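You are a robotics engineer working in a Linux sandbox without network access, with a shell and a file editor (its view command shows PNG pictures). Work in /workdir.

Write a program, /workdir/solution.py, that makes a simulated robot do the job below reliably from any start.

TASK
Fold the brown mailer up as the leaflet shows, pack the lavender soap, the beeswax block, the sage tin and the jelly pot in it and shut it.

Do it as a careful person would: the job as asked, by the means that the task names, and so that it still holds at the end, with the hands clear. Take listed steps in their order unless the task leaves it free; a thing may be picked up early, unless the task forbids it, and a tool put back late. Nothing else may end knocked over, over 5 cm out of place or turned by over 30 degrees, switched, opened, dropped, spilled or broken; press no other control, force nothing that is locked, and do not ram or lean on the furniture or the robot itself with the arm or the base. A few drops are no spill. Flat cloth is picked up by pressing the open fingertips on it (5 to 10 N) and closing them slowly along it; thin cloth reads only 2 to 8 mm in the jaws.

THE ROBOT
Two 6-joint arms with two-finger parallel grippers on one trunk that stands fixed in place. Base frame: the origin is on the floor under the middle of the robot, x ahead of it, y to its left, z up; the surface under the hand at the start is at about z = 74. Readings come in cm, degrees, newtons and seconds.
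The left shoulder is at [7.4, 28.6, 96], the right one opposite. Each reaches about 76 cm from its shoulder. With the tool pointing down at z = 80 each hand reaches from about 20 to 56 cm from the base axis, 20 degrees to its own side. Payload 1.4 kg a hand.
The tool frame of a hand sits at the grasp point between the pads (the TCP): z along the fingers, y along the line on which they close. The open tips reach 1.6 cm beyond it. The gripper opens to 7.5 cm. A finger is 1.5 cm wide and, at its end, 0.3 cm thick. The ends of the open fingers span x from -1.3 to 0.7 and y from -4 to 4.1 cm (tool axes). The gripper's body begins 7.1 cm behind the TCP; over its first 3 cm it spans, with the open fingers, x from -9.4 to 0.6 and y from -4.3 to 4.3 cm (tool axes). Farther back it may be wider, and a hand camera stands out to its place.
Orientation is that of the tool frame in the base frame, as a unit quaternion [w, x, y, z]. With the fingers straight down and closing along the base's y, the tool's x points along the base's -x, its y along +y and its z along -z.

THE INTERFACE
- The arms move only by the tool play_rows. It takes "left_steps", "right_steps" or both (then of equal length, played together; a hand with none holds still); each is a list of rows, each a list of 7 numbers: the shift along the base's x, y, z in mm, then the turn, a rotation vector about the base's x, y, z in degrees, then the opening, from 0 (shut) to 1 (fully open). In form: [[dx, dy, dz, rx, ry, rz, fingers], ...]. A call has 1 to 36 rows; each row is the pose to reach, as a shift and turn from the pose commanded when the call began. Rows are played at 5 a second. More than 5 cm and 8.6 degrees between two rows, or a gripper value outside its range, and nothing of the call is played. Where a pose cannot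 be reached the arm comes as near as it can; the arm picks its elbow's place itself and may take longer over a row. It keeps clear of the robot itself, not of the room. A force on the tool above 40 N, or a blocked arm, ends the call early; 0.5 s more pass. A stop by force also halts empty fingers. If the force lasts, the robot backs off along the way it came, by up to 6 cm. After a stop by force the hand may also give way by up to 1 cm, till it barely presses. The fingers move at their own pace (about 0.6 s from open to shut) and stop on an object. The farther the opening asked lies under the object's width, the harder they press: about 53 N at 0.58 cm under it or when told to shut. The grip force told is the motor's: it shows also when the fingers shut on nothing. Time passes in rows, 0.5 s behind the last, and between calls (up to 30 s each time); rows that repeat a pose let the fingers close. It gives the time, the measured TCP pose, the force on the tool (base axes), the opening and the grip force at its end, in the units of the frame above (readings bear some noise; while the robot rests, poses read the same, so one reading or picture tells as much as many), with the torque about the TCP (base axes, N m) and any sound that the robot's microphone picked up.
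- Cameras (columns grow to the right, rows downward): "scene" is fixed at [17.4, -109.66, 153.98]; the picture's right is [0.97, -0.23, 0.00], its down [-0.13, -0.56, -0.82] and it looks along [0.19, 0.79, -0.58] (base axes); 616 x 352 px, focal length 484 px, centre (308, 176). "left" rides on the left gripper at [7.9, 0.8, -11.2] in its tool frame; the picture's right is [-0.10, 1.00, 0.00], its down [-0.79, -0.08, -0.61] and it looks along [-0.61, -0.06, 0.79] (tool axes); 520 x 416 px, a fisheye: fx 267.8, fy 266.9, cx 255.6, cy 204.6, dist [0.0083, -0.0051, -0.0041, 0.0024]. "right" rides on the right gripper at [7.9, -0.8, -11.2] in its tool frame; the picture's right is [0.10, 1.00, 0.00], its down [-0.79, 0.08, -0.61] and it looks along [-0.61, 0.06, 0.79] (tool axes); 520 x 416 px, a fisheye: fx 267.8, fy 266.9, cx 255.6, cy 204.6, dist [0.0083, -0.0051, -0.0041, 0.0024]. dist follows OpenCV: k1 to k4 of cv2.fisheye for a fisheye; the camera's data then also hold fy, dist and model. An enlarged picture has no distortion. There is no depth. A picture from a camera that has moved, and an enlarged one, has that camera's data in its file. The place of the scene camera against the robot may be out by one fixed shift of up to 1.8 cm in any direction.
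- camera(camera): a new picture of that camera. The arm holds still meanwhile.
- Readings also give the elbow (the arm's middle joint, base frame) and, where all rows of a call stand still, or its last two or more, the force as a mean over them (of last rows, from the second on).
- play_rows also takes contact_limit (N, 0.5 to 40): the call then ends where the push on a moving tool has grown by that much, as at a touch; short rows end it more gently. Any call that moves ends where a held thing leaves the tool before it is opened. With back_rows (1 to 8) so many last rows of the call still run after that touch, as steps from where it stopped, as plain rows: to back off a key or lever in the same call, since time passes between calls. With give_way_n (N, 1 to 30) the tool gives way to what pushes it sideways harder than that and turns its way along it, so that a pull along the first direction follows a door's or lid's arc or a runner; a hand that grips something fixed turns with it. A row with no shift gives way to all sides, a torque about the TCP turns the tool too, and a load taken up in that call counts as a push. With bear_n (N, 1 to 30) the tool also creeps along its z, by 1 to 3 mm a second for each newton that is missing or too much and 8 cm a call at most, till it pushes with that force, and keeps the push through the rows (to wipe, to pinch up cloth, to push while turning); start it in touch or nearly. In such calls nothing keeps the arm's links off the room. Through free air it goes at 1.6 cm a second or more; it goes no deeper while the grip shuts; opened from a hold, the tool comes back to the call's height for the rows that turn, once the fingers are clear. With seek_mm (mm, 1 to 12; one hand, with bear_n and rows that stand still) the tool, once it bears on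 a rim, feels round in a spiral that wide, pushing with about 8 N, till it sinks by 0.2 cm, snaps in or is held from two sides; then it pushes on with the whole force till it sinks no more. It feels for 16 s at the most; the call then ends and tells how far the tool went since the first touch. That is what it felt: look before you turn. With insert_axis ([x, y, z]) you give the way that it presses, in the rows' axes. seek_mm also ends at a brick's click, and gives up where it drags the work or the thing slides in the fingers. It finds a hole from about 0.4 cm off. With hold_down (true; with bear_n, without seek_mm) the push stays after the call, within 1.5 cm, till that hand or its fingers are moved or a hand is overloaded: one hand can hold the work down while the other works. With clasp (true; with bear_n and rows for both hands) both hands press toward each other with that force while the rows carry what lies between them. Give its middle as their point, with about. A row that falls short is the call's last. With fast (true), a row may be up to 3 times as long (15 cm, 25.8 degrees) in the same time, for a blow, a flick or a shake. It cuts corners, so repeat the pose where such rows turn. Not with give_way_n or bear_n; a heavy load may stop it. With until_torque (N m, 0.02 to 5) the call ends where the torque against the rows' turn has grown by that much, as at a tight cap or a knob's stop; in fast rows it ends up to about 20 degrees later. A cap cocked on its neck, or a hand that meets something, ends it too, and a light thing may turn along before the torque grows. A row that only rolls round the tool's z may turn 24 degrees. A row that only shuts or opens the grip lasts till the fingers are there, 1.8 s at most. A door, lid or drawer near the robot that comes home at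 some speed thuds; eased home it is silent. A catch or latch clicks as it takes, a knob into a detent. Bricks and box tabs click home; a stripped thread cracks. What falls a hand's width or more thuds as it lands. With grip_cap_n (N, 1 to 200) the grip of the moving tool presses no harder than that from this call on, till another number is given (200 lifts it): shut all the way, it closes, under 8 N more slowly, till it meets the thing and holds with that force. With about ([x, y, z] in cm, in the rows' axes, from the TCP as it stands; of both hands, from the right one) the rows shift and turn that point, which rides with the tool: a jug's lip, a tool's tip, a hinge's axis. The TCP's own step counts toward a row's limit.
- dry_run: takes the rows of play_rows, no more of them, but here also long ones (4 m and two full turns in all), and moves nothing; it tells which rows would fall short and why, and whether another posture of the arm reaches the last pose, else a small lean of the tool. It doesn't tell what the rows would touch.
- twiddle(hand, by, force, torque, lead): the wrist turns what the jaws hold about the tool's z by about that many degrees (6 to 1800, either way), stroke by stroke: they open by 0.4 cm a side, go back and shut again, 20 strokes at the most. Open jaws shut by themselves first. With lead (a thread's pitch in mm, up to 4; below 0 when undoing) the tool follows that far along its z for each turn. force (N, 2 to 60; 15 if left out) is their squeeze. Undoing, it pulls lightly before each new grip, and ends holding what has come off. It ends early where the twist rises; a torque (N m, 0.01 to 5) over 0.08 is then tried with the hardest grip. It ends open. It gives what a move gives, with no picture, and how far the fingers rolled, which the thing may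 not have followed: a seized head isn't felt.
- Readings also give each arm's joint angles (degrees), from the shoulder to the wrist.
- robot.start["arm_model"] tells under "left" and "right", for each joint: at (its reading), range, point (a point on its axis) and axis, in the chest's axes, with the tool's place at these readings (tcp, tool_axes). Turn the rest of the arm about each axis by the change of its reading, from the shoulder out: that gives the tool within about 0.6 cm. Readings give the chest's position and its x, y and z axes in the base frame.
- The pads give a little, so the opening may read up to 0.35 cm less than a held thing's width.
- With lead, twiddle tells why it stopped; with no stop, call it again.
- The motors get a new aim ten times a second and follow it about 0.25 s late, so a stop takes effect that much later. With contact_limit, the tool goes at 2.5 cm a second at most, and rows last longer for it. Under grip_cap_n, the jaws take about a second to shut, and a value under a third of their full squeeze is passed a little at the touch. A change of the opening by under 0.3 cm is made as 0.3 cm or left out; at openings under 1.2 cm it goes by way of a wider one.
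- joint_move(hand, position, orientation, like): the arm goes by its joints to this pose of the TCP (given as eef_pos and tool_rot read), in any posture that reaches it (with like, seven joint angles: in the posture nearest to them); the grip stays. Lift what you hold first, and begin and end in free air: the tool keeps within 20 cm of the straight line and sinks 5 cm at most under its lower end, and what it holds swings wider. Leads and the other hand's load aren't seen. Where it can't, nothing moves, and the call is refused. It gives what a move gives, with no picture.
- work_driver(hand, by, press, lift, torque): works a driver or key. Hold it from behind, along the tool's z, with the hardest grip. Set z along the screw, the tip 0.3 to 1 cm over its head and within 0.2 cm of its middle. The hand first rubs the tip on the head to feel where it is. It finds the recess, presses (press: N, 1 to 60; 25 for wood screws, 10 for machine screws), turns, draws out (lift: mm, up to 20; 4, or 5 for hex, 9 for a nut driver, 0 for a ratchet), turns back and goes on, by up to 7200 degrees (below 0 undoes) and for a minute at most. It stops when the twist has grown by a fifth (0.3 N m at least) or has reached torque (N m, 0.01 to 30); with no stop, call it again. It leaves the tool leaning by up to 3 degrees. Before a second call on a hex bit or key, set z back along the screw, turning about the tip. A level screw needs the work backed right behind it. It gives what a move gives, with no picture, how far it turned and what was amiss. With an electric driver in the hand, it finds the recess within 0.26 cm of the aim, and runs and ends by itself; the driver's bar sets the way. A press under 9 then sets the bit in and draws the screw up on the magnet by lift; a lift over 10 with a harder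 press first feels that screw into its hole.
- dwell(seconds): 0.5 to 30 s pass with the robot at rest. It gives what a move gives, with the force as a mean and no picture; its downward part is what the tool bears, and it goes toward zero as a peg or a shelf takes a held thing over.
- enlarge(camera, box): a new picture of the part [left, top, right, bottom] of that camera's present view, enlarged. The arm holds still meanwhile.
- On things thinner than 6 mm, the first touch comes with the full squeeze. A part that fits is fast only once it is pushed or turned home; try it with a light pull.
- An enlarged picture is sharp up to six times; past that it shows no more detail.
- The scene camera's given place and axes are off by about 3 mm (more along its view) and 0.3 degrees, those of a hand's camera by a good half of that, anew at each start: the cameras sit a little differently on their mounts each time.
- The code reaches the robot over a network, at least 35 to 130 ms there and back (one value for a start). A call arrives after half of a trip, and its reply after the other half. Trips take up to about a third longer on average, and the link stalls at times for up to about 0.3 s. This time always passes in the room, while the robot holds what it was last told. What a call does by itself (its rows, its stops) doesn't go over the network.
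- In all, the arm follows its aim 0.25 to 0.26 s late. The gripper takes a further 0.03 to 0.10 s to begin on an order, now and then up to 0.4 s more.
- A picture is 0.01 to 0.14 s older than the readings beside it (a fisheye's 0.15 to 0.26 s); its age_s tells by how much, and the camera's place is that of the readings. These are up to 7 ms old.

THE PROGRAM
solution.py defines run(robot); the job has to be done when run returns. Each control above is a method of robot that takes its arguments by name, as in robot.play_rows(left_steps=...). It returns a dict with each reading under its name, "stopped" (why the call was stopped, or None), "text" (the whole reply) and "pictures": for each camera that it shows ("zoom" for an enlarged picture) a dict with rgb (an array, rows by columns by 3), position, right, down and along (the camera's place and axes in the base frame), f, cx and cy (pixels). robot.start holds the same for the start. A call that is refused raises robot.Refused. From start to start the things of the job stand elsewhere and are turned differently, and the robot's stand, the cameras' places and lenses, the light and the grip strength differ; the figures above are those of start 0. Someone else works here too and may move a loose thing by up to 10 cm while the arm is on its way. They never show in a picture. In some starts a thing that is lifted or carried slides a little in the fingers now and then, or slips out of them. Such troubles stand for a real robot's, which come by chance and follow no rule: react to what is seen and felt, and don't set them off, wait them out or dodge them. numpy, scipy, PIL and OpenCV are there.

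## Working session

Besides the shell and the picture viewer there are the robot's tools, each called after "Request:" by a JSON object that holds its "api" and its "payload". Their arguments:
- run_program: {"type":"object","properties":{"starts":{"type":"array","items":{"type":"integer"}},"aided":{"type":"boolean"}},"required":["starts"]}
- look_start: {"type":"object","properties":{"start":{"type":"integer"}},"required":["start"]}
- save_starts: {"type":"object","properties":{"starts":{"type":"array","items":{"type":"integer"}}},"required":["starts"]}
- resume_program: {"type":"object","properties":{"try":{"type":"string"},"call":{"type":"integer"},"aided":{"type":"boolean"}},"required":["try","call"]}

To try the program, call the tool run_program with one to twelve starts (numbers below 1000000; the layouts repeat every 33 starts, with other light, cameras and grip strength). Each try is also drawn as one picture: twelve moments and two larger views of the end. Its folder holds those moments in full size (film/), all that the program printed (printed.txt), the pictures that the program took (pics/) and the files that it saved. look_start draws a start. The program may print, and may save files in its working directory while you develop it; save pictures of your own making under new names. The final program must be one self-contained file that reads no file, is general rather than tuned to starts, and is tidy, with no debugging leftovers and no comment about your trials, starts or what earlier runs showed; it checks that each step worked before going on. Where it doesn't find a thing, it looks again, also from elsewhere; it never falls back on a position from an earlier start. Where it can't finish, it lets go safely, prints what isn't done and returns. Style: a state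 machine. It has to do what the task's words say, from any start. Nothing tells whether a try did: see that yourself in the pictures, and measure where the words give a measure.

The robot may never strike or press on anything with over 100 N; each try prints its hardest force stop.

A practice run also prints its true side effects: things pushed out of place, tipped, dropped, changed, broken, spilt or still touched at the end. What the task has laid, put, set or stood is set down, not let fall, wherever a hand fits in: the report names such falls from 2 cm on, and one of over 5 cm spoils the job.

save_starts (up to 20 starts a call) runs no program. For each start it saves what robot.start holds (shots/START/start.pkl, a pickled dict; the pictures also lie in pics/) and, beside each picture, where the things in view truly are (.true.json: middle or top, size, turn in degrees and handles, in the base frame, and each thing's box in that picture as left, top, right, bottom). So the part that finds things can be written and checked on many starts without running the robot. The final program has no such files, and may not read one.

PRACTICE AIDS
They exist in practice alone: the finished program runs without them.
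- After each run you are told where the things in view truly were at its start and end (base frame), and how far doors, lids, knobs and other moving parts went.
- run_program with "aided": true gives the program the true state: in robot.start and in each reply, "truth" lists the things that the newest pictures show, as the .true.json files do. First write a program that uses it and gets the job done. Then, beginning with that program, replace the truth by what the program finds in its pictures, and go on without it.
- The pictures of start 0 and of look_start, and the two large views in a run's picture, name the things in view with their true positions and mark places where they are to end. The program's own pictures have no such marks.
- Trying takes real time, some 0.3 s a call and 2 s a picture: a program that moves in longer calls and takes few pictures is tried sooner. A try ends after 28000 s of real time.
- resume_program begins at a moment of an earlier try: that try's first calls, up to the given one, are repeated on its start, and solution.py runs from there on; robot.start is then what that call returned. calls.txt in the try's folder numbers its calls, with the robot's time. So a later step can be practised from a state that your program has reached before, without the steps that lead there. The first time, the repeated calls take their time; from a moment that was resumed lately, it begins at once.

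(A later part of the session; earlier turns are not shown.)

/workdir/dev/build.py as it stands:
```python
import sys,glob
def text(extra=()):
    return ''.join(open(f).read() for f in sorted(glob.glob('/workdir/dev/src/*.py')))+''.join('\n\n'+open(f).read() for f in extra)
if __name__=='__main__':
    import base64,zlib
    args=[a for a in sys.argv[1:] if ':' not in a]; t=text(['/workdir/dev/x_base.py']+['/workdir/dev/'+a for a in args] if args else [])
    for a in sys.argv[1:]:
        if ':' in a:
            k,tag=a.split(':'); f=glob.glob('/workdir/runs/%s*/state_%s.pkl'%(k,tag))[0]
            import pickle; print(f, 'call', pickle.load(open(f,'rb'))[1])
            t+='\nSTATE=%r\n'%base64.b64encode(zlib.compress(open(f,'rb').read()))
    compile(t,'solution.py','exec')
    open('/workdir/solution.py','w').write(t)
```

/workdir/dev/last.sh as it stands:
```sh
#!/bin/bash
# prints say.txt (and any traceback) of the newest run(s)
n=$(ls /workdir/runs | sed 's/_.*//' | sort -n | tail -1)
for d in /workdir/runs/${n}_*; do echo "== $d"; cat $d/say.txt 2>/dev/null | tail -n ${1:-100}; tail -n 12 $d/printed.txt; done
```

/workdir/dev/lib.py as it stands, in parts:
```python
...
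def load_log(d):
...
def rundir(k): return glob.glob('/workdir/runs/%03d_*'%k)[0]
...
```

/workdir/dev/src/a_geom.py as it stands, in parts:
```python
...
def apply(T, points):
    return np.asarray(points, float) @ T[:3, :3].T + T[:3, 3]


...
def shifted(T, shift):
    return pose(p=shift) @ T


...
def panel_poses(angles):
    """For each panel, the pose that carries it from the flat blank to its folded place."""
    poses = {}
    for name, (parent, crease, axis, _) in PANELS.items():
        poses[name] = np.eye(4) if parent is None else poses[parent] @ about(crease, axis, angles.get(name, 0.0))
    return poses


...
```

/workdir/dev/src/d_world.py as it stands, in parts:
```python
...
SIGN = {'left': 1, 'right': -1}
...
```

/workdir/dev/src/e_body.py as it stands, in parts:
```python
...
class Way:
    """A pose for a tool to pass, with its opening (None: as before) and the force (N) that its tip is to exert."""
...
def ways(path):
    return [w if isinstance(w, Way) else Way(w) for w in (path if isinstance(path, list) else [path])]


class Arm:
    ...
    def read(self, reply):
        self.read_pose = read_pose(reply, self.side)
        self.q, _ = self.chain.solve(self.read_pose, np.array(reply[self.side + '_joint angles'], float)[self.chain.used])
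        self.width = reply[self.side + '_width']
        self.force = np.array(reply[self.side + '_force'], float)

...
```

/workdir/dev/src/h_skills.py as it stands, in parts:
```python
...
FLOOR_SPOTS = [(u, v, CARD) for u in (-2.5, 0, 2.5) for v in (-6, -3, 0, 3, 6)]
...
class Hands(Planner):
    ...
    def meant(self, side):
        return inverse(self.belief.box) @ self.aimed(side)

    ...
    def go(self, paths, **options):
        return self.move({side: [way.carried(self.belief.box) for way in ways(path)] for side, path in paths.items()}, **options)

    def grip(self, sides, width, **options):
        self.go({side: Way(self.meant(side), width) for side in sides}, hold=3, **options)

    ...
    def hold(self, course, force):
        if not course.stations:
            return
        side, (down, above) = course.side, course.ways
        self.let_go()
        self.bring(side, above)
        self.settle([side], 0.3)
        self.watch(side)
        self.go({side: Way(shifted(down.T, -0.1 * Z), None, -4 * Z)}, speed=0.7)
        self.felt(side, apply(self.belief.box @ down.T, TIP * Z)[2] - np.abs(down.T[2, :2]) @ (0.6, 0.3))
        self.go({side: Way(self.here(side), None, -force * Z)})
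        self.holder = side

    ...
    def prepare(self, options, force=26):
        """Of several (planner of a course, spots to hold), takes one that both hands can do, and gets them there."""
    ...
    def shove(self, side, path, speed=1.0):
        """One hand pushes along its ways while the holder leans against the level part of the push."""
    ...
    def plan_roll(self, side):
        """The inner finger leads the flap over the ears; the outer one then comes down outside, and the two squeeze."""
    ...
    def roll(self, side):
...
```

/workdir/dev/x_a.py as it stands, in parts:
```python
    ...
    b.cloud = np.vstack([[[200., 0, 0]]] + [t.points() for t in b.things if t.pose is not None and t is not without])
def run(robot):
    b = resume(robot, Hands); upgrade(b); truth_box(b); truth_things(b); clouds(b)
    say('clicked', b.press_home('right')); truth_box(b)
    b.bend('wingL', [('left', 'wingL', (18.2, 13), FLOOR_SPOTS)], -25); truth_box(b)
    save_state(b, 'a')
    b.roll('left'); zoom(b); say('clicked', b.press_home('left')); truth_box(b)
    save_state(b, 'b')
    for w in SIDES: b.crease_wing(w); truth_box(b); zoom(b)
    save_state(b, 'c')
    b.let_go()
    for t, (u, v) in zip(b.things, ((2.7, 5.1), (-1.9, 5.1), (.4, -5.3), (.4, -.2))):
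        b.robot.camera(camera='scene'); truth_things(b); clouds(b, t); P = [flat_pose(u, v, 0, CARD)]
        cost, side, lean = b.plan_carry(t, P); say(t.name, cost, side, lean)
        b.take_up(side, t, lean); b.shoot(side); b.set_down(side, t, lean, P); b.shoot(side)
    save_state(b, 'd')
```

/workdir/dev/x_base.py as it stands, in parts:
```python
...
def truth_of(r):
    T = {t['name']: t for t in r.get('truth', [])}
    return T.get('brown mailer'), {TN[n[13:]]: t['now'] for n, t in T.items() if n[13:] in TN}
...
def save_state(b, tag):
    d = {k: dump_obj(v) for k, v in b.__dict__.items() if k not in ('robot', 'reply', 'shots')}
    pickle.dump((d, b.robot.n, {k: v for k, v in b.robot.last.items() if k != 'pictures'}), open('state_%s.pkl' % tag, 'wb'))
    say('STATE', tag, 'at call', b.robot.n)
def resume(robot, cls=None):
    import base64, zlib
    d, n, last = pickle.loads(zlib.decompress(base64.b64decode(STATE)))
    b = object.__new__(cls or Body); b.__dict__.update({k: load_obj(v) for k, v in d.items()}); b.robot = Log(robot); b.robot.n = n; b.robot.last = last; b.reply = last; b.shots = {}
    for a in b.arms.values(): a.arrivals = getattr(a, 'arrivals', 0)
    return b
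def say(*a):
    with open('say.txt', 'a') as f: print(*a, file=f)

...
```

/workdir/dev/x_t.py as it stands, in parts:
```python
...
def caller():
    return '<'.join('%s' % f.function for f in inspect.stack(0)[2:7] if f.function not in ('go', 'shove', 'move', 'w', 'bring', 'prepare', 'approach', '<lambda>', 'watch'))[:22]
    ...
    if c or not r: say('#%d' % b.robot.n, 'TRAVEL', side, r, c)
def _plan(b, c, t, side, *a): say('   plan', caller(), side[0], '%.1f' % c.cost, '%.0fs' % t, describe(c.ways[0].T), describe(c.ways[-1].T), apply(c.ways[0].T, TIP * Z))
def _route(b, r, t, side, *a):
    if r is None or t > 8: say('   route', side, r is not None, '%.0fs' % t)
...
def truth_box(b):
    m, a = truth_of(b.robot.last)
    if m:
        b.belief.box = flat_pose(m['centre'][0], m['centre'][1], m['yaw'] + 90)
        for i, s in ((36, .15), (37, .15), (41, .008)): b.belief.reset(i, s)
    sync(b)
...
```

```bash
cd /workdir/dev; ./last.sh 200 | cut -c1-200
```

```text
== /workdir/runs/060_start15
   plan press_home<run<<module r 0.5 0s (23 20 c138) (23 20 c138) [ 0.7 -9.3  8.9]
#420 TRAVEL right True BOX 44.3 0.3 6 t0 topR 75 frontearL 95 innerR 104 outerR 90 front 88 outerL 39 backearL 92 backearR 90 frontearR 90 SOAP [  8.5 -25.1   1.2] t0 BLOCK [ 2.3 36.7  1. ] t0 TIN [22
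   #422 look r 0.79 [44.3  0.2] 6.2 
#423 press_home<run<<module r[0.1 -9.6 6.3] lag[0.6 0.3 0.6] F[2 0 16] w0.0 | topR 86 innerR 94 heard: click, click
#424 press_home<run<<module r[0.5 -9.5 7.5] lag[0.2 0.1 1.4] F[0 0 -1] w0.0 | 
clicked True
   plan plan_push<bend<run l 0.2 1s (70 0 c93) (70 0 c93) [-0.4 11.2 13.8]
   plan plan_hold<bend<run r 1.4 3s (10 0 c180) (10 0 c180) [-2.5 -6.   0.4]
#425 let_go<hold l[-2.8 5.3 2.6] lag[-0.5 -0.1 0.2] F[1 0 -1] w0.0 | 
#426 TRAVEL left True back 88
#427 TRAVEL right True BOX 44.3 0.3 6 t3
   #428 look r 0.49 [44.4  0.2] 6.2 
#429 hold<bend r[-3.1 -6.3 0.4] lag[0.6 0.3 -0.1] F[-2 0 6] w0.0 | BOX 44.3 0.3 6 t0 lid -6
#430 hold<bend r[-3.6 -6.4 -0.1] lag[0.6 0.1 0.5] F[3 3 21] w0.0 | 
#431 TRAVEL left True wingL 36
   #435 look l 0.54 [44.3  0.2] 6.3 
#436 bend<run<<module> l[3.3 11.1 12.4] lag[-0.1 0.1 -0.] F[0 0 1] w0.0 | 
#437 bend<run l[9. 11.9 12.6] lag[-0.4 0.9 -0.5] F[-3 1 1] w0.0 | wingL -31
#438 bend<run l[6.4 13.2 11.8] lag[-0.2 -0. 0.4] F[2 -1 -2] w0.0 | wingL -6
#439 withdraw<bend<run<<mod l[2.3 12.9 13.6] lag[-0.3 0.3 0.1] F[2 -2 -2] w0.0 | 
   #440 look l 0.67 [44.2  0.2] 6.8 wingL -11~5(-6)
STATE a at call 440
   plan plan_roll<roll l 0.0 0s (28 -35 c-165) (28 0 c180) [-1.5 23.3  6.7]
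   plan plan_hold<roll<run r 2.7 2s (16 26 c176) (16 26 c176) [-2.5  0.   0.6]
#441 let_go<hold r[-3.7 -6.6 2.5] lag[0.2 0.1 0.3] F[0 1 -2] w0.0 | 
#442 TRAVEL left True lid -2
   #444 look r 0.75 [44.4  0.2] 6.1 
#445 hold<roll r[-3.6 -0.5 0.4] lag[1.1 0.5 0.1] F[-1 -1 6] w0.0 | 
#446 hold<roll r[-4.2 -0.8 -0.1] lag[0.7 0.3 0.6] F[2 4 19] w0.0 | 
   #451 look l 0.74 [44.4  0. ] 6.2 
#453 roll<run l[-1.8 9. 2.8] lag[0.1 0.4 -0.8] F[-4 2 8] w1.4 | frontearL 92 innerL 99 outerL 90 topL 72
#454 grip<roll<run l[-1.7 9.3 2.7] lag[0.1 0.2 -0.8] F[-2 0 6] w0.9 | frontearL 90 innerL 108 backearL 90
#455 grip<roll<run l[-1.3 8.8 2.7] lag[-0.3 0.6 -0.7] F[0 0 0] w3.0 | topL 69
#456 roll<run<<module> l[-1.4 9.1 9.4] lag[-0.2 0.4 0.1] F[0 0 -1] w3.0 | 
   plan press_home<run<<module l 0.2 0s (17 -10 c-120) (17 -10 c-120) [0.7 9.3 8.8]
   #462 look l 0.75 [44.3  0. ] 6.1 
#463 press_home<run<<module l[-0.1 9.5 6.2] lag[0.8 -0.1 0.7] F[0 1 17] w0.0 | 
#464 press_home<run<<module l[0.4 9.3 7.3] lag[0.3 0.1 1.5] F[1 0 -2] w0.1 | 
clicked False
STATE b at call 464
   plan plan_push<bend<crease_ l 0.5 1s (-5 -59 c-138) (31 -58 c-137) [ 9.4 16.2 14.1]
   plan plan_hold<bend<crease_ r 0.5 3s (10 17 c-98) (10 17 c-98) [ 0.  -3.   0.5]
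#465 let_go<hold r[-4.1 -0.8 2.8] lag[-0.1 -0.2 0.] F[0 1 -1] w0.0 | innerL 64 topL 48 outerL 51
   #470 look r 0.67 [44.4  0.1] 5.8 
#471 hold<bend r[-1. -3.4 0.5] lag[1. 0.4 -0.2] F[-1 1 8] w0.0 | 
#472 hold<bend r[-1.7 -3.5 -0.1] lag[0.7 0.2 0.6] F[2 1 22] w0.0 | 
   #477 look l 0.4 [44.4 -0. ] 5.9 
#478 bend<crease_wing<run l[9.5 12.6 12.4] lag[-0.3 0.1 -0.3] F[-3 -1 1] w0.1 | 
#479 bend<crease_wing l[5.2 5.5 12.6] lag[-0.9 -0.3 -0.3] F[-4 2 1] w0.1 | wingL 145 lid -6 back 85
#481 bend<crease_wing l[2.6 10.1 12.4] lag[-0. 0.2 -0.1] F[-3 -1 1] w0.1 | wingL 90 back 87
#482 withdraw<bend<crease_w l[2.5 13.9 14.3] lag[-0.1 0.2 0.3] F[1 0 -1] w0.1 | 
   #483 look l 0.48 [44.3  0.2] 5.5 wingL 93~3(90)
   plan plan_push<bend<crease_ r 0.8 1s (14 59 c78) (-14 69 c56) [  7.6 -16.5  14.1]
   plan plan_hold<bend<crease_ l 0.8 1s (28 -11 c-177) (28 -11 c-177) [0.  0.  0.6]
#485 let_go<hold r[-1.6 -3.5 2.6] lag[-0. -0.1 0.3] F[0 0 -1] w0.0 | 
#486 TRAVEL right True outerL 43 lid -2
   #489 look l 0.56 [44.3  0.1] 6.1 
#490 hold<bend l[-1.2 0.8 0.4] lag[1.2 -0.8 0.2] F[-3 0 8] w0.1 | 
#491 hold<bend l[-2. 0.8 -0.2] lag[1. -0.1 0.8] F[4 -4 20] w0.1 | 
   #496 look r 0.79 [44.3  0.2] 6.0 
#497 bend<crease_wing<run r[8.8 -13. 12.4] lag[-0.3 -0. -0.4] F[-4 0 0] w0.0 | 
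#498 bend<crease_wing r[5.8 -5.9 13.7] lag[-1.5 0.6 -1.3] F[-2 -2 3] w0.0 | BOX 43.8 0.4 5 t0 wingR 24 lid 6 back 91 outerL 40
#500 bend<crease_wing r[3. -9.8 13.1] lag[-0.5 -0.1 -0.7] F[-2 1 1] w0.0 | BOX 42.8 0.3 -1 t0
#501 withdraw<bend<crease_w r[3.2 -14. 14.3] lag[-0.3 -0.1 -0.4] F[-4 2 1] w0.0 | innerL 68
   #502 look r 0.08 [44.3  0.2] 6.0 wingR 99~7(24)
STATE c at call 503
#504 let_go<run<<module> l[-1.9 1. 2.4] lag[-0. 0. 0.4] F[0 0 -1] w0.1 | lid 1
   plan plan_setting<plan_take r 0.0 0s (24 4 c-171) (24 4 c-171) [ 22.4 -22.2   1.3]
   plan plan_setting<plan_put< r 23.6 0s (26 -15 c112) (26 -15 c112) [2.5 4.7 2.2]
   plan plan_setting<plan_take r 0.0 0s (22 29 c-126) (22 29 c-126) [ 22.3 -21.9   1.3]
   plan plan_setting<plan_put< r 35.9 0s (36 -16 c123) (36 -16 c123) [2.7 4.5 2.2]
   plan plan_setting<plan_take r 0.2 0s (22 3 c-171) (22 3 c-171) [ 22.1 -22.2   1.5]
   plan plan_setting<plan_put< r 62.0 0s (1 22 c-40) (1 22 c-40) [2.3 5.  2.1]
   plan plan_setting<plan_take r 0.0 0s (38 -30 c144) (38 -30 c144) [ 22.5 -22.5   1.4]
   plan plan_setting<plan_put< r 1.9 0s (47 1 c148) (47 1 c148) [3.1 4.6 2.3]
   plan plan_setting<plan_take r 0.4 0s (11 1 c-81) (11 1 c-81) [ 21.8 -22.3   1.6]
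   plan plan_setting<plan_put< r 16.5 0s (8 14 c-29) (8 14 c-29) [2.5 4.8 2.1]
   plan plan_setting<plan_take l inf 0s (23 -9 c159) (23 -9 c159) [ 22.4 -22.3   1.3]
   plan plan_setting<plan_take l inf 0s (33 -14 c159) (33 -14 c159) [ 22.5 -22.4   1.3]
   plan plan_setting<plan_take l inf 0s (14 -5 c159) (14 -5 c159) [ 22.3 -22.3   1.2]
   plan plan_setting<plan_take l inf 0s (43 -19 c159) (43 -19 c159) [ 22.6 -22.4   1.4]
   plan plan_setting<plan_take l inf 0s (0 0 c159) (0 0 c159) [ 22.1 -22.2   1.2]
jelly pot 1.9453385843660678 right 45
   plan plan_setting<plan_take r 0.0 0s (38 -30 c144) (38 -30 c144) [ 22.5 -22.5   1.4]
#506 TRAVEL right True wingL 88
#510 take_up<run<<module> r[22.3 -22.4 1.7] lag[0.2 -0.1 -0.3] F[-1 -1 1] w6.9 | 
#514 grip<take_up<run r[22.3 -22.5 1.3] lag[0.1 0. 0.1] F[1 0 1] w4.2 | 
#515 take_up<run<<module> r[21.8 -22.7 3.2] lag[0.6 0.2 1.2] F[1 0 -2] w4.2 | POT [ 21.6 -22.3   3.6] t1
   plan plan_setting<plan_put< r 1.9 0s (47 1 c148) (47 1 c148) [3.1 4.6 2.3]
#517 TRAVEL left True topL 52
#519 TRAVEL right True POT [2.  4.4 9.3] t16
   #523 look r 0.59 [42.9  0.2] -1.3 
#524 set_down<run<<module> r[2.8 4.5 3.5] lag[0.4 0.1 -0.1] F[0 1 0] w4.2 | POT [2.6 4.4 4.1] t16
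#527 set_down<run<<module> r[3.1 4.6 2.5] lag[-0. -0.1 -0.3] F[-1 1 0] w4.2 | POT [2.9 4.5 3. ] t17
#528 grip<set_down<run r[3.3 4.8 2.6] lag[-0.2 -0.3 -0.5] F[0 1 2] w5.0 | POT [3.2 5.  2.2] t0
#529 set_down<run<<module> r[3.3 4.8 9.6] lag[-0.2 -0.2 -0.] F[0 0 -1] w5.0 | 
   plan plan_setting<plan_take l 0.0 0s (25 0 c179) (25 0 c179) [21.8 21.   0.8]
   plan plan_setting<plan_put< l 2.1 0s (25 17 c172) (25 17 c172) [-1.6  4.9  1.7]
   plan plan_setting<plan_take l 0.0 0s (35 0 c179) (35 0 c179) [21.9 21.   0.8]
   plan plan_setting<plan_put< l 1.0 0s (32 25 c-176) (32 25 c-176) [-1.4  5.   1.8]
   plan plan_setting<plan_take l 0.2 0s (23 0 c179) (23 0 c179) [21.6 21.   1. ]
   plan plan_setting<plan_put< l 8.6 0s (21 7 c145) (21 7 c145) [-1.8  4.8  1.6]
   plan plan_setting<plan_take l 0.0 0s (45 0 c179) (45 0 c179) [22.  21.   0.9]
   plan plan_setting<plan_put< l 5.0 0s (27 43 c-151) (27 43 c-151) [-1.4  5.3  1.9]
   plan plan_setting<plan_take l 0.4 0s (12 0 c-90) (12 0 c-90) [21.4 21.   1. ]
   plan plan_setting<plan_put< l 55.7 0s (6 0 c89) (6 0 c89) [-2.   5.1  1. ]
   plan plan_setting<plan_take r inf 0s (24 6 c-165) (24 6 c-165) [21.8 21.1  0.8]
   plan plan_setting<plan_take r inf 0s (34 9 c-165) (34 9 c-165) [21.9 21.1  0.8]
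   plan plan_setting<plan_take r inf 0s (14 3 c-165) (14 3 c-165) [21.7 21.1  0.7]
   plan plan_setting<plan_take r inf 0s (44 13 c-165) (44 13 c-165) [22.  21.2  0.9]
   plan plan_setting<plan_take r inf 0s (0 0 c-165) (0 0 c-165) [21.5 21.   0.5]
sage tin 0.9881039279343168 left 35
   plan plan_setting<plan_take l 0.0 0s (35 0 c179) (35 0 c179) [21.9 21.   0.8]
#536 take_up<run<<module> l[22.2 20.8 1.5] lag[-0.3 0.2 -0.7] F[-1 0 2] w7.5 | 
#538 grip<take_up<run l[22.1 21. 0.9] lag[-0.2 0.1 -0.1] F[-2 1 1] w4.8 | 
#539 take_up<run<<module> l[21.6 21. 2.4] lag[0.3 0. 1.4] F[1 1 -2] w4.8 | TIN [21.  21.3  2.4] t2
   plan plan_setting<plan_put< l 1.0 0s (32 25 c-176) (32 25 c-176) [-1.4  5.   1.8]
#541 TRAVEL right True LEAFLET [38.2  7.2 13.3] t0
#543 TRAVEL left True TIN [-1.9  5.   8.7] t17
   #547 look l 0.7 [42.9  0.3] -1.3 
#548 set_down<run<<module> l[-1.2 4.8 3.2] lag[-0.1 0.1 -0.3] F[0 0 1] w4.7 | TIN [-1.8  4.9  3. ] t17
#552 set_down<run<<module> l[-1.4 4.9 2.3] lag[-0. 0.1 -0.6] F[-2 1 2] w4.7 | TIN [-1.9  5.1  2.1] t17
#553 grip<set_down<run l[-1.5 5. 1.8] lag[0.1 -0.1 -0.1] F[-1 1 1] w5.6 | TIN [-2.   5.4  1.5] t0
#554 set_down<run<<module> l[-1.4 5. 8.8] lag[-0.1 -0.1 0.3] F[0 0 -2] w5.6 | 
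   plan plan_setting<plan_take r 0.2 0s (7 -15 c115) (7 -15 c115) [ 13.2 -24.1   1.2]
   plan plan_setting<plan_put< r 26.8 0s (25 -12 c-174) (25 -12 c-174) [ 0.7 -5.1  1.5]
   plan plan_setting<plan_take r 0.6 0s (12 -24 c115) (12 -24 c115) [ 13.3 -24.3   1.3]
   plan plan_setting<plan_put< r 0.8 0s (35 -12 c-171) (35 -12 c-171) [ 0.8 -5.1  1.6]
   plan plan_setting<plan_take r 0.0 0s (6 -13 c115) (6 -13 c115) [ 13.1 -24.    0.7]
   plan plan_setting<plan_put< r 48.7 0s (23 0 c180) (23 0 c180) [ 0.5 -5.3  1.4]
   plan plan_setting<plan_take r 5.1 0s (17 -34 c115) (17 -34 c115) [ 13.3 -24.3   1.3]
   plan plan_setting<plan_take r 0.0 0s (0 0 c115) (0 0 c115) [ 13.1 -23.8   0.5]
   plan plan_setting<plan_put< r 1057.4 0s (-8 0 c180) (-8 0 c180) [ 0.5 -5.3  1.3]
   plan plan_setting<plan_take l inf 0s (11 -22 c115) (11 -22 c115) [ 13.2 -24.1   0.8]
   plan plan_setting<plan_take l inf 0s (16 -32 c115) (16 -32 c115) [ 13.2 -24.2   0.8]
   plan plan_setting<plan_take l inf 0s (6 -13 c115) (6 -13 c115) [ 13.1 -24.    0.7]
   plan plan_setting<plan_take l inf 0s (23 -42 c115) (23 -42 c115) [ 13.3 -24.2   0.9]
   plan plan_setting<plan_take l inf 0s (0 0 c115) (0 0 c115) [ 13.1 -23.8   0.5]
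lavender soap 0.98966195054625 right 35
   plan plan_setting<plan_take r 0.6 0s (12 -24 c115) (12 -24 c115) [ 13.3 -24.3   1.3]
#561 take_up<run<<module> r[13.3 -24.3 1.7] lag[0. -0. -0.4] F[1 -1 1] w7.1 | 
#565 grip<take_up<run r[13.3 -24.3 1.5] lag[-0. 0. -0.2] F[2 0 0] w4.4 | 
#566 take_up<run<<module> r[13. -24.3 3.7] lag[0.3 0.1 0.6] F[0 0 -2] w4.3 | SOAP [ 12.7 -23.9   3.3] t1
   plan plan_setting<plan_put< r 0.8 0s (35 -12 c-171) (35 -12 c-171) [ 0.8 -5.1  1.6]
#570 TRAVEL right True SOAP [ 0.1 -5.4  8.4] t15
   #574 look r 0.66 [42.9  0.3] -1.4 
#575 set_down<run<<module> r[0.5 -5.1 2.8] lag[0.3 -0. -0.2] F[0 0 1] w4.3 | SOAP [ 0.1 -5.3  2.4] t15
#579 set_down<run<<module> r[0.8 -5.2 2.6] lag[-0. 0. -1.2] F[-3 -2 5] w4.4 | 
#580 grip<set_down<run r[0.9 -5.2 1.7] lag[-0.1 0. -0.2] F[0 -1 1] w5.1 | SOAP [ 0.4 -5.3  1.5] t0
#581 set_down<run<<module> r[1. -5.2 8.6] lag[-0.2 0. 0.1] F[0 0 -1] w5.1 | 
   plan plan_setting<plan_take l 0.0 0s (22 -12 c150) (22 -12 c150) [-0.7 36.6  0.8]
   plan plan_setting<plan_put< l 1.1 0s (33 0 c180) (33 0 c180) [ 0.6 -0.2  1.5]
   plan plan_setting<plan_take l 0.0 0s (31 -19 c150) (31 -19 c150) [-0.6 36.5  0.8]
   plan plan_setting<plan_put< l 0.6 0s (43 0 c180) (43 0 c180) [ 0.7 -0.2  1.6]
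beeswax block 0.5695594027583676 left 35
   plan plan_setting<plan_take l 0.0 0s (31 -19 c150) (31 -19 c150) [-0.6 36.5  0.8]
#588 take_up<run<<module> l[-0.7 36.5 0.9] lag[0. 0. -0.1] F[0 1 1] w5.6 | 
#589 grip<take_up<run l[-0.6 36.6 0.9] lag[-0.1 -0.1 -0.1] F[0 0 1] w3.1 | 
#590 take_up<run<<module> l[-0.2 36.6 3.8] lag[-0.5 -0.1 0.] F[0 0 -2] w3.1 | BLOCK [-0.7 36.9  3.7] t0
   plan plan_setting<plan_put< l 0.6 0s (43 0 c180) (43 0 c180) [ 0.7 -0.2  1.6]
#592 TRAVEL right True BLOCK [-1.  36.8  3.6] t1
#594 TRAVEL left True BLOCK [-0.2  0.2  8.1] t9
   #598 look l 0.68 [42.9  0.3] -1.4 
#599 set_down<run<<module> l[0.6 -0.1 2.9] lag[0.1 -0.1 -0.1] F[0 -1 1] w3.1 | BLOCK [-0.2  0.1  2.5] t10
#601 set_down<run<<module> l[0.7 -0.2 2.2] lag[-0. -0. -0.7] F[-2 1 4] w3.1 | BLOCK [-0.1  0.1  1.8] t10
#602 grip<set_down<run l[0.6 -0.1 1.7] lag[0.1 -0.1 -0.2] F[0 0 1] w3.9 | BLOCK [0.  0.1 1.3] t0
#603 set_down<run<<module> l[0.9 -0.3 8.7] lag[-0.2 0.1 0.1] F[1 0 -2] w3.9 | 
STATE d at call 604
```

```bash
cd /workdir/dev
python3 - <<'EOF'
s=open('src/h_skills.py').read()
s=s.replace('''        self.go({side: Way(shifted(down.T, -0.1 * Z), None, -4 * Z)}, speed=0.7)
''','''        self.go({side: [shifted(down.T, -0.4 * Z), Way(shifted(down.T, -0.2 * Z), None, -4 * Z)]}, speed=0.7)
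''')
open('src/h_skills.py','w').write(s)
s=open('x_t.py').read()
s=s.replace("def _plan(b, c, t, side, *a): say(","def _plan(b, c, t, side, *a):\n  if 'plan_setting' not in caller(): say(")
open('x_t.py','w').write(s)
s=open('x_a.py').read()
s=s[:s.index('def run(')]+'''def wall(b, S):
    m, a = truth_of(b.robot.last); say('      ', *['%s %.1f' % (k, a.get(k + S, np.nan)) for k in ('outer', 'top', 'inner')], 'grip', b.robot.last['left_grip_force'])
def run(robot):
    b = resume(robot, Hands); truth_box(b); side = 'left'
    course = b.prepare([(lambda: b.plan_roll(side), FLOOR_SPOTS)])
    b.shove(side, course.ways[1:-3], speed=0.8); wall(b, 'L')
    save_state(b, 'a')
    for w in course.ways[-3:-1]: b.shove(side, [w], speed=0.8); wall(b, 'L')
    T = course.ways[-1].T
    b.go({side: Way(T, 1.6)}, speed=.8); wall(b, 'L')
    for cap, push in ((6, 4), (8, 10), (10, 18), (14, 25)):
        b.go({side: Way(T, 0, -push * Z)}, speed=.8, hold=8, grip_cap_n=cap); wall(b, 'L')
        if 'click' in b.reply['text']: break
    b.go({side: Way(T, 0)}); wall(b, 'L'); b.grip([side], 3); wall(b, 'L')
    b.go({side: shifted(b.meant(side), 7.5 * Z)}, speed=1.5, grip_cap_n=200); wall(b, 'L')
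'''
open('x_a.py','w').write(s)
EOF
python3 build.py x_t.py x_a.py 060:a
```

```text
/workdir/runs/060_start15/state_a.pkl call 440
```

Request:
{"api": "resume_program", "payload": {"try": "060_start15", "call": 440, "aided": true}}

```text
start 15: the program ran to its end; ended at 933 s after 23 calls; force stops 0; side effects: gift box is still touched; picture: runs/061_start15/film.png
truly, at the start (base frame, cm): brown mailer middle [34.4, 0.3, 74.1], turned -90.0 degrees; lavender soap middle [55.4, -23.8, 75.2], turned -66.0 degrees; brown mailer inside top [34.8, 0.3, 74.3], turned -90.0 degrees; beeswax block middle [42.8, 37.0, 75.0], turned -31.0 degrees; sage tin middle [64.9, 20.8, 75.2], turned 13.0 degrees; jelly pot middle [63.5, -21.9, 75.9], turned -15.0 degrees; brown mailer left outer wall middle [34.3, 13.3, 74.1], turned to 0.0 degrees (shut 90.0, open 0.0); brown mailer right outer wall middle [34.5, -12.7, 74.1], turned to 0.0 degrees (shut 90.0, open 0.0); brown mailer left wall top middle [34.3, 16.8, 74.1], turned to 0.0 degrees (shut 90.0, open 0.0); brown mailer left front ear middle [25.2, 12.5, 74.1], turned to -0.0 degrees (shut 90.0, open 0.0); brown mailer right wall top middle [34.5, -16.1, 74.1], turned to 0.0 degrees (shut 90.0, open 0.0); brown mailer right front ear middle [25.3, -12.0, 74.1], turned to -0.0 degrees (shut 90.0, open 0.0); brown mailer left inner wall middle [34.3, 20.3, 74.1], turned to 0.0 degrees (shut 90.0, open 0.0); brown mailer right inner wall middle [34.6, -19.6, 74.1], turned to 0.0 degrees (shut 90.0, open 0.0); brown mailer right back ear middle [43.7, -11.8, 74.1], turned to 0.0 degrees (shut 90.0, open 0.0); brown mailer front wall middle [25.1, 0.3, 74.1], turned to 0.0 degrees (shut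 90.0, open 0.0)
truly, at the end (base frame, cm): brown mailer middle [44.3, 0.2, 74.1], turned -84.0 degrees; lavender soap middle [55.4, -23.8, 75.2], turned -66.0 degrees; beeswax block middle [42.8, 37.0, 75.0], turned -31.0 degrees; sage tin middle [64.9, 20.8, 75.2], turned 13.0 degrees; jelly pot middle [64.5, -22.3, 75.9], turned -22.0 degrees; brown mailer front wall middle [38.1, -0.4, 77.3], turned to 88.4 degrees (shut 90.0, open 0.0); brown mailer left inner wall middle [43.2, 10.9, 80.9], turned to 56.2 degrees (shut 90.0, open 0.0); brown mailer left wall top middle [42.9, 13.8, 79.4], turned to 49.7 degrees (shut 90.0, open 0.0); brown mailer left front ear middle [39.9, 9.3, 77.2], turned to 89.2 degrees (shut 90.0, open 0.0); brown mailer right front ear middle [41.8, -9.6, 77.2], turned to 89.5 degrees (shut 90.0, open 0.0); brown mailer left outer wall middle [43.1, 12.0, 76.6], turned to 51.7 degrees (shut 90.0, open 0.0); brown mailer right inner wall middle [45.2, -8.9, 77.4], turned to 93.5 degrees (shut 90.0, open 0.0); brown mailer back wall middle [50.5, 0.9, 77.3], turned to 87.8 degrees (shut 90.0, open 0.0); brown mailer left lid wing middle [50.1, 11.9, 86.5], turned to -5.8 degrees (shut 90.0, open 0.0); brown mailer left back ear middle [46.8, 10.1, 77.3], turned to 89.2 degrees (shut 90.0, open 0.0); brown mailer right outer wall middle [45.3, -9.6, 77.3], turned to 89.6 degrees (shut 90.0, open 0.0)
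truly, parts that move: brown mailer left outer wall turns from 90 (shut) to 0 (open) degrees: 0 at the start, 0 to 90.4 on the way, 51.7 at the end; brown mailer right outer wall turns from 90 (shut) to 0 (open) degrees: 0 at the start, 0 to 89.7 on the way, 89.6 at the end; brown mailer left wall top turns from 90 (shut) to 0 (open) degrees: 0 at the start, 0 to 93.6 on the way, 49.7 at the end; brown mailer left front ear turns from 90 (shut) to 0 (open) degrees: -0 at the start, -0 to 94.7 on the way, 89.2 at the end; brown mailer right wall top turns from 90 (shut) to 0 (open) degrees: 0 at the start, 0 to 85.9 on the way, 85.9 at the end; brown mailer right front ear turns from 90 (shut) to 0 (open) degrees: -0 at the start, -0 to 89.6 on the way, 89.5 at the end; brown mailer left inner wall turns from 90 (shut) to 0 (open) degrees: 0 at the start, 0 to 96 on the way, 56.2 at the end; brown mailer right inner wall turns from 90 (shut) to 0 (open) degrees: 0 at the start, 0 to 103.9 on the way, 93.5 at the end
```

```bash
cd /workdir/dev; ./last.sh 200 | cut -c1-200
```

```text
== /workdir/runs/061_start15
   plan plan_roll<run l 0.0 0s (28 -35 c-165) (28 0 c180) [-1.5 23.3  6.7]
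   plan plan_hold<run<<module> r 2.7 2s (16 26 c176) (16 26 c176) [-2.5  0.   0.6]
#441 let_go<hold r[-3.7 -6.6 2.5] lag[0.2 0.1 0.4] F[0 1 -2] w0.0 | BOX 44.3 0.3 6 t0 frontearR 90 innerR 94 outerR 90 topR 86 wingL -6 front 88 backearL 92 outerL 39 SOAP [  8.5 -25.1   1.2] t0 BLOCK
#442 TRAVEL left True back 87 lid -2 frontearL 95
   #444 look r 0.78 [44.4  0.2] 6.2 
#445 hold<run r[-2.6 0. 0.5] lag[0.1 -0. -0.2] F[0 1 3] w0.0 | 
#446 hold<run r[-3.3 -0.2 -0.2] lag[0.7 0.2 0.7] F[3 5 18] w0.0 | 
   #451 look l 0.77 [44.4  0.1] 6.2 
#453 run<<module> l[-1.9 8.9 3.1] lag[0.4 -0.9 0.5] F[0 -2 2] w4.1 | frontearL 89 innerL 65 outerL 88 topL 86 backearL 89
       outer 88.3 top 85.8 inner 65.2 grip 0.5
STATE a at call 453
#454 run<<module> l[-1.9 9.3 2.6] lag[0.4 -1. 0.2] F[0 -2 2] w3.1 | innerL 69 topL 94
       outer 89.1 top 93.6 inner 68.9 grip 0.6
#455 run<<module> l[-1.8 8.8 2.6] lag[0.3 -0. -0.2] F[-4 -1 10] w2.1 | innerL 76 outerL 90 topL 87
       outer 90.4 top 86.9 inner 76.4 grip 16.7
#456 run<<module><_run_code l[-1.8 8.9 2.7] lag[0.3 0.4 -0.5] F[-2 -1 8] w1.7 | innerL 93 topL 76
       outer 90.4 top 76.2 inner 92.6 grip 9.9
#457 run<<module><_run_code l[-1.9 8.9 2.6] lag[0.4 0.4 -0.5] F[-2 0 8] w1.7 | 
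       outer 90.3 top 76.1 inner 92.8 grip 9.0
#458 run<<module><_run_code l[-2. 8.9 2.4] lag[0.5 0.4 -0.3] F[-1 -2 15] w1.7 | 
       outer 90.2 top 76.0 inner 93.0 grip 9.0
#459 run<<module><_run_code l[-2.4 8.9 2.] lag[0.8 0.4 0.1] F[0 0 18] w1.7 | 
       outer 90.0 top 76.2 inner 93.0 grip 8.9
#460 run<<module><_run_code l[-2.7 9. 1.6] lag[1.2 0.3 0.5] F[0 -1 23] w1.6 | innerL 95
       outer 90.1 top 75.2 inner 94.6 grip 12.5
#461 run<<module><_run_code l[-1.8 9. 2.5] lag[0.3 0.3 -0.3] F[-4 1 7] w1.6 | topL 74
       outer 90.4 top 74.1 inner 96.0 grip 11.6
#462 grip<run<<module> l[-1.6 8.8 2.5] lag[0.1 0.5 -0.4] F[-2 0 1] w3.0 | innerL 86 outerL 88
       outer 88.4 top 73.5 inner 85.8 grip 0.5
#463 run<<module><_run_code l[-1.2 8.8 9.6] lag[-0.3 0.5 0.] F[0 0 -1] w3.0 | innerL 56 topL 50 outerL 52
       outer 51.7 top 49.7 inner 56.2 grip 0.0
```

```bash
cd /workdir/dev; cat > t.py <<'EOF'
from off import *
for k,S,side,rng in ((58,'R','right',range(405,421)),(60,'R','right',range(1,7)),(60,'L','left',range(32,47))):
    L=load_log(rundir(k)); print(k,S)
    for e in L:
        r=e['r']
        if 'left_eef_pos' in r and (e['n'] in rng or e['n']-419 in rng):
            m,a=truth_of(r)
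            if all(n+S in a for n in ('outer','top','inner')):
                P=panel_poses(a); s=SIGN[side]
                print(e['n'],*['%.1f'%a.get(n,np.nan) for n in ('outer'+S,'top'+S,'inner'+S,'frontear'+S,'backear'+S,'front','back')],'tab v %.2f z %.2f'%tuple(apply(P['inner'+S],(3,23.17*s,.14))[1:]),'w',r[side+'_width'],r[side+'_grip_force'],r[side+'_force'],[l for l in r['text'].split('\n') if 'heard' in l])
EOF
python3 t.py
```

```text
58 R
405 90.5 45.5 12.9 93.5 91.2 88.8 nan tab v -3.83 z 10.19 w 0.0 38.6 [-1.4, -2.9, 2.7] []
407 84.1 88.1 11.9 93.5 88.6 88.8 nan tab v -3.45 z 6.04 w 6.86 0.6 [-2.1, -0.5, 2.1] []
409 87.9 90.1 44.9 90.7 89.3 88.8 nan tab v -4.71 z 2.12 w 4.99 0.4 [0.9, 0.5, 3.3] []
411 89.0 95.9 63.2 89.5 90.0 88.8 nan tab v -6.88 z 0.47 w 3.14 0.6 [0.2, 1.8, 3.5] []
413 90.1 73.4 106.8 89.7 89.6 88.3 nan tab v -9.19 z 0.27 w 0.92 49.5 [-4.8, 0.5, 16.4] []
415 90.1 73.5 106.7 89.7 89.7 88.3 nan tab v -9.19 z 0.26 w 0.85 50.0 [-1.6, -2.3, 7.2] []
416 89.7 74.9 104.3 89.6 89.5 88.3 nan tab v -9.08 z 0.25 w 2.95 0.0 [0.2, 1.3, 1.4] []
417 89.7 75.2 103.9 89.6 89.5 88.3 nan tab v -9.06 z 0.25 w 2.95 0.1 [0.4, 0.3, -1.7] []
60 R
420 89.7 75.4 103.7 89.6 89.5 88.3 nan tab v -9.06 z 0.25 w 0.0 37.8 [-1.5, -0.2, -0.2] []
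421 89.7 75.4 103.7 89.6 89.5 88.3 nan tab v -9.06 z 0.25 w 0.0 38.1 [-2.9, -1.2, -0.6] []
423 89.7 85.9 93.5 89.6 89.6 88.3 nan tab v -9.08 z 0.12 w 0.0 37.2 [1.8, 0.0, 15.6] ['heard: click, click']
424 89.6 85.9 93.5 89.5 89.5 88.3 nan tab v -9.08 z 0.12 w 0.0 37.6 [0.1, 0.0, -1.3] []
425 89.6 85.9 93.5 89.5 89.5 88.3 nan tab v -9.08 z 0.12 w 0.0 37.5 [0.1, 1.1, -1.6] []
60 L
452 82.6 93.2 10.6 94.1 91.8 88.3 87.7 tab v 3.63 z 5.72 w 6.86 0.3 [-1.8, 1.4, 2.4] []
453 90.4 72.3 99.1 91.9 91.8 88.3 87.7 tab v 8.22 z 0.34 w 1.43 46.5 [-3.8, 2.1, 7.9] []
454 90.0 72.0 108.2 89.6 89.6 87.8 87.5 tab v 9.20 z 0.28 w 0.86 41.6 [-2.1, -0.3, 6.0] []
455 89.9 69.4 109.3 89.6 89.6 87.8 87.5 tab v 9.04 z 0.32 w 2.96 0.0 [-0.4, -0.2, 0.5] []
456 89.9 69.4 109.3 89.6 89.6 87.8 87.5 tab v 9.04 z 0.32 w 2.96 0.1 [0.2, -0.2, -1.4] []
458 89.9 69.4 109.2 89.6 89.6 87.8 87.6 tab v 9.03 z 0.32 w 0.07 0.0 [0.3, 0.0, 0.7] []
459 89.9 69.4 109.2 89.6 89.6 87.8 87.6 tab v 9.03 z 0.32 w 0.07 0.1 [-0.7, 0.8, -0.1] []
460 89.9 69.4 109.2 89.6 89.6 87.8 87.6 tab v 9.03 z 0.32 w 0.07 0.0 [-0.3, 0.1, -0.4] []
461 89.9 69.4 109.2 89.6 89.6 87.9 87.6 tab v 9.03 z 0.32 w 0.07 0.1 [-1.5, 0.2, 0.0] []
463 89.9 69.5 109.0 89.6 89.6 87.9 nan tab v 9.02 z 0.32 w 0.01 0.1 [0.3, 0.9, 17.3] []
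464 89.9 69.4 109.1 89.6 89.6 87.9 nan tab v 9.02 z 0.32 w 0.07 0.1 [0.8, -0.4, -2.1] []
465 51.3 48.5 64.4 89.1 89.0 87.9 nan tab v 7.53 z 7.46 w 0.07 0.1 [1.0, -0.7, -1.6] []
```

```bash
cd /workdir/dev; python3 - <<'EOF'
s=open('x_a.py').read()
s=s[:s.index('def wall(')]+'''def wall(b, S):
    m, a = truth_of(b.robot.last); say('      ', *['%s %.1f' % (k, a.get(k + S, np.nan)) for k in ('outer', 'top', 'inner')], 'grip', b.robot.last['left_grip_force'], 'tab v %.2f z %.2f'%tuple(apply(panel_poses(a)['inner'+S],(3,23.17,.14))[1:]))
def run(robot):
    b = resume(robot, Hands); side = 'left'
    course = b.prepare([(lambda: b.plan_roll(side), FLOOR_SPOTS)]); T = course.ways[-1].T
    b.shove(side, course.ways[1:], speed=0.8); wall(b, 'L'); b.grip([side], 0); wall(b, 'L')
    save_state(b, 'a')
    for cap, push in ((9, 0), (9, 10), (9, 17), (9, 24)):
        b.go({side: Way(T, 0, -push * Z)}, speed=.8, hold=5, grip_cap_n=cap); wall(b, 'L')
        if 'click' in b.reply['text']: break
    b.go({side: Way(T, 0)}); wall(b, 'L'); b.grip([side], 3); wall(b, 'L')
    b.go({side: shifted(b.meant(side), 7.5 * Z)}, speed=1.5, grip_cap_n=200); wall(b, 'L')
'''
open('x_a.py','w').write(s)
EOF
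python3 build.py x_t.py x_a.py 060:a
```

```text
/workdir/runs/060_start15/state_a.pkl call 440
```

Request:
{"api": "resume_program", "payload": {"try": "060_start15", "call": 440, "aided": true}}

```text
start 15: the program ran to its end; ended at 927 s after 20 calls; force stops 0; side effects: gift box is still touched; picture: runs/062_start15/film.png
truly, at the start (base frame, cm): brown mailer middle [34.4, 0.3, 74.1], turned -90.0 degrees; lavender soap middle [55.4, -23.8, 75.2], turned -66.0 degrees; brown mailer inside top [34.8, 0.3, 74.3], turned -90.0 degrees; beeswax block middle [42.8, 37.0, 75.0], turned -31.0 degrees; sage tin middle [64.9, 20.8, 75.2], turned 13.0 degrees; jelly pot middle [63.5, -21.9, 75.9], turned -15.0 degrees; brown mailer left outer wall middle [34.3, 13.3, 74.1], turned to 0.0 degrees (shut 90.0, open 0.0); brown mailer right outer wall middle [34.5, -12.7, 74.1], turned to 0.0 degrees (shut 90.0, open 0.0); brown mailer left wall top middle [34.3, 16.8, 74.1], turned to 0.0 degrees (shut 90.0, open 0.0); brown mailer left front ear middle [25.2, 12.5, 74.1], turned to -0.0 degrees (shut 90.0, open 0.0); brown mailer right wall top middle [34.5, -16.1, 74.1], turned to 0.0 degrees (shut 90.0, open 0.0); brown mailer right front ear middle [25.3, -12.0, 74.1], turned to -0.0 degrees (shut 90.0, open 0.0); brown mailer left inner wall middle [34.3, 20.3, 74.1], turned to 0.0 degrees (shut 90.0, open 0.0); brown mailer right inner wall middle [34.6, -19.6, 74.1], turned to 0.0 degrees (shut 90.0, open 0.0); brown mailer right back ear middle [43.7, -11.8, 74.1], turned to 0.0 degrees (shut 90.0, open 0.0); brown mailer front wall middle [25.1, 0.3, 74.1], turned to 0.0 degrees (shut 90.0, open 0.0)
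truly, at the end (base frame, cm): brown mailer middle [44.3, 0.2, 74.1], turned -84.0 degrees; lavender soap middle [55.4, -23.8, 75.2], turned -66.0 degrees; beeswax block middle [42.8, 37.0, 75.0], turned -31.0 degrees; sage tin middle [64.9, 20.8, 75.2], turned 13.0 degrees; jelly pot middle [64.5, -22.3, 75.9], turned -22.0 degrees; brown mailer front wall middle [38.2, -0.4, 77.3], turned to 89.3 degrees (shut 90.0, open 0.0); brown mailer left wall top middle [43.4, 9.7, 80.5], turned to 80.1 degrees (shut 90.0, open 0.0); brown mailer left inner wall middle [43.4, 9.3, 77.5], turned to 99.1 degrees (shut 90.0, open 0.0); brown mailer left front ear middle [39.9, 9.3, 77.2], turned to 89.5 degrees (shut 90.0, open 0.0); brown mailer left outer wall middle [43.3, 10.0, 77.3], turned to 89.6 degrees (shut 90.0, open 0.0); brown mailer back wall middle [50.5, 0.8, 77.3], turned to 89.2 degrees (shut 90.0, open 0.0); brown mailer right inner wall middle [45.2, -8.9, 77.4], turned to 93.5 degrees (shut 90.0, open 0.0); brown mailer left lid wing middle [49.9, 11.8, 86.5], turned to -5.8 degrees (shut 90.0, open 0.0); brown mailer left back ear middle [46.8, 10.0, 77.2], turned to 89.5 degrees (shut 90.0, open 0.0); brown mailer right outer wall middle [45.3, -9.6, 77.3], turned to 89.6 degrees (shut 90.0, open 0.0); brown mailer right wall top middle [45.3, -9.3, 80.5], turned to 85.8 degrees (shut 90.0, open 0.0)
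truly, parts that move: brown mailer left outer wall turns from 90 (shut) to 0 (open) degrees: 0 at the start, 0 to 90.4 on the way, 89.6 at the end; brown mailer right outer wall turns from 90 (shut) to 0 (open) degrees: 0 at the start, 0 to 89.6 on the way, 89.6 at the end; brown mailer left wall top turns from 90 (shut) to 0 (open) degrees: 0 at the start, 0 to 93 on the way, 80.1 at the end; brown mailer left front ear turns from 90 (shut) to 0 (open) degrees: -0 at the start, -0 to 94.7 on the way, 89.5 at the end; brown mailer right wall top turns from 90 (shut) to 0 (open) degrees: 0 at the start, 0 to 85.9 on the way, 85.8 at the end; brown mailer right front ear turns from 90 (shut) to 0 (open) degrees: -0 at the start, -0 to 89.5 on the way, 89.5 at the end; brown mailer left inner wall turns from 90 (shut) to 0 (open) degrees: 0 at the start, 0 to 107 on the way, 99.1 at the end; brown mailer right inner wall turns from 90 (shut) to 0 (open) degrees: 0 at the start, 0 to 93.5 on the way, 93.5 at the end
```

```bash
cd /workdir/dev; ./last.sh 200 | cut -c1-200 | tail -n +8
```

```text
#446 hold<run r[-3.3 -0.2 -0.2] lag[0.7 0.2 0.7] F[3 5 20] w0.0 | 
   #451 look l 0.74 [44.3  0.1] 6.2 
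#453 run<<module> l[-1.8 8.9 2.8] lag[0.1 0.6 -0.8] F[-3 1 10] w1.6 | frontearL 92 innerL 93 outerL 90 topL 76
       outer 90.4 top 76.1 inner 92.8 grip 30.9 tab v 7.93 z 0.34
#454 grip<run<<module> l[-1.9 9.2 2.8] lag[0.2 0.3 -0.8] F[-3 0 7] w0.8 | frontearL 90 innerL 107 topL 73 backearL 90
       outer 90.0 top 73.2 inner 107.0 grip 50.2 tab v 9.19 z 0.27
STATE a at call 454
#455 run<<module><_run_code l[-1.8 9.3 2.8] lag[0.3 0. -0.7] F[-3 1 4] w0.9 | 
       outer 89.9 top 73.4 inner 106.8 grip 12.6 tab v 9.19 z 0.27
#456 run<<module><_run_code l[-2. 9.2 2.5] lag[0.5 0.1 -0.4] F[-1 0 12] w0.9 | innerL 103 topL 78
       outer 89.7 top 77.7 inner 102.6 grip 10.3 tab v 9.19 z 0.22
#457 run<<module><_run_code l[-2.3 9.2 2.2] lag[0.8 0.1 -0.1] F[0 0 17] w0.9 | innerL 100 topL 80 heard: click, click
       outer 89.7 top 80.4 inner 100.0 grip 11.7 tab v 9.19 z 0.19
#458 run<<module><_run_code l[-1.8 9.3 2.6] lag[0.3 0. -0.5] F[-4 1 7] w0.9 | 
       outer 89.7 top 80.4 inner 100.0 grip 10.7 tab v 9.19 z 0.19
#459 grip<run<<module> l[-1.2 8.7 2.8] lag[-0.3 0.6 -0.7] F[-1 0 1] w3.0 | back 89
       outer 89.6 top 80.1 inner 99.1 grip 0.1 tab v 9.06 z 0.19
#460 run<<module><_run_code l[-1.3 8.9 9.4] lag[-0.2 0.4 0.2] F[0 0 -2] w3.0 | 
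       outer 89.6 top 80.1 inner 99.1 grip 0.1 tab v 9.06 z 0.19
```

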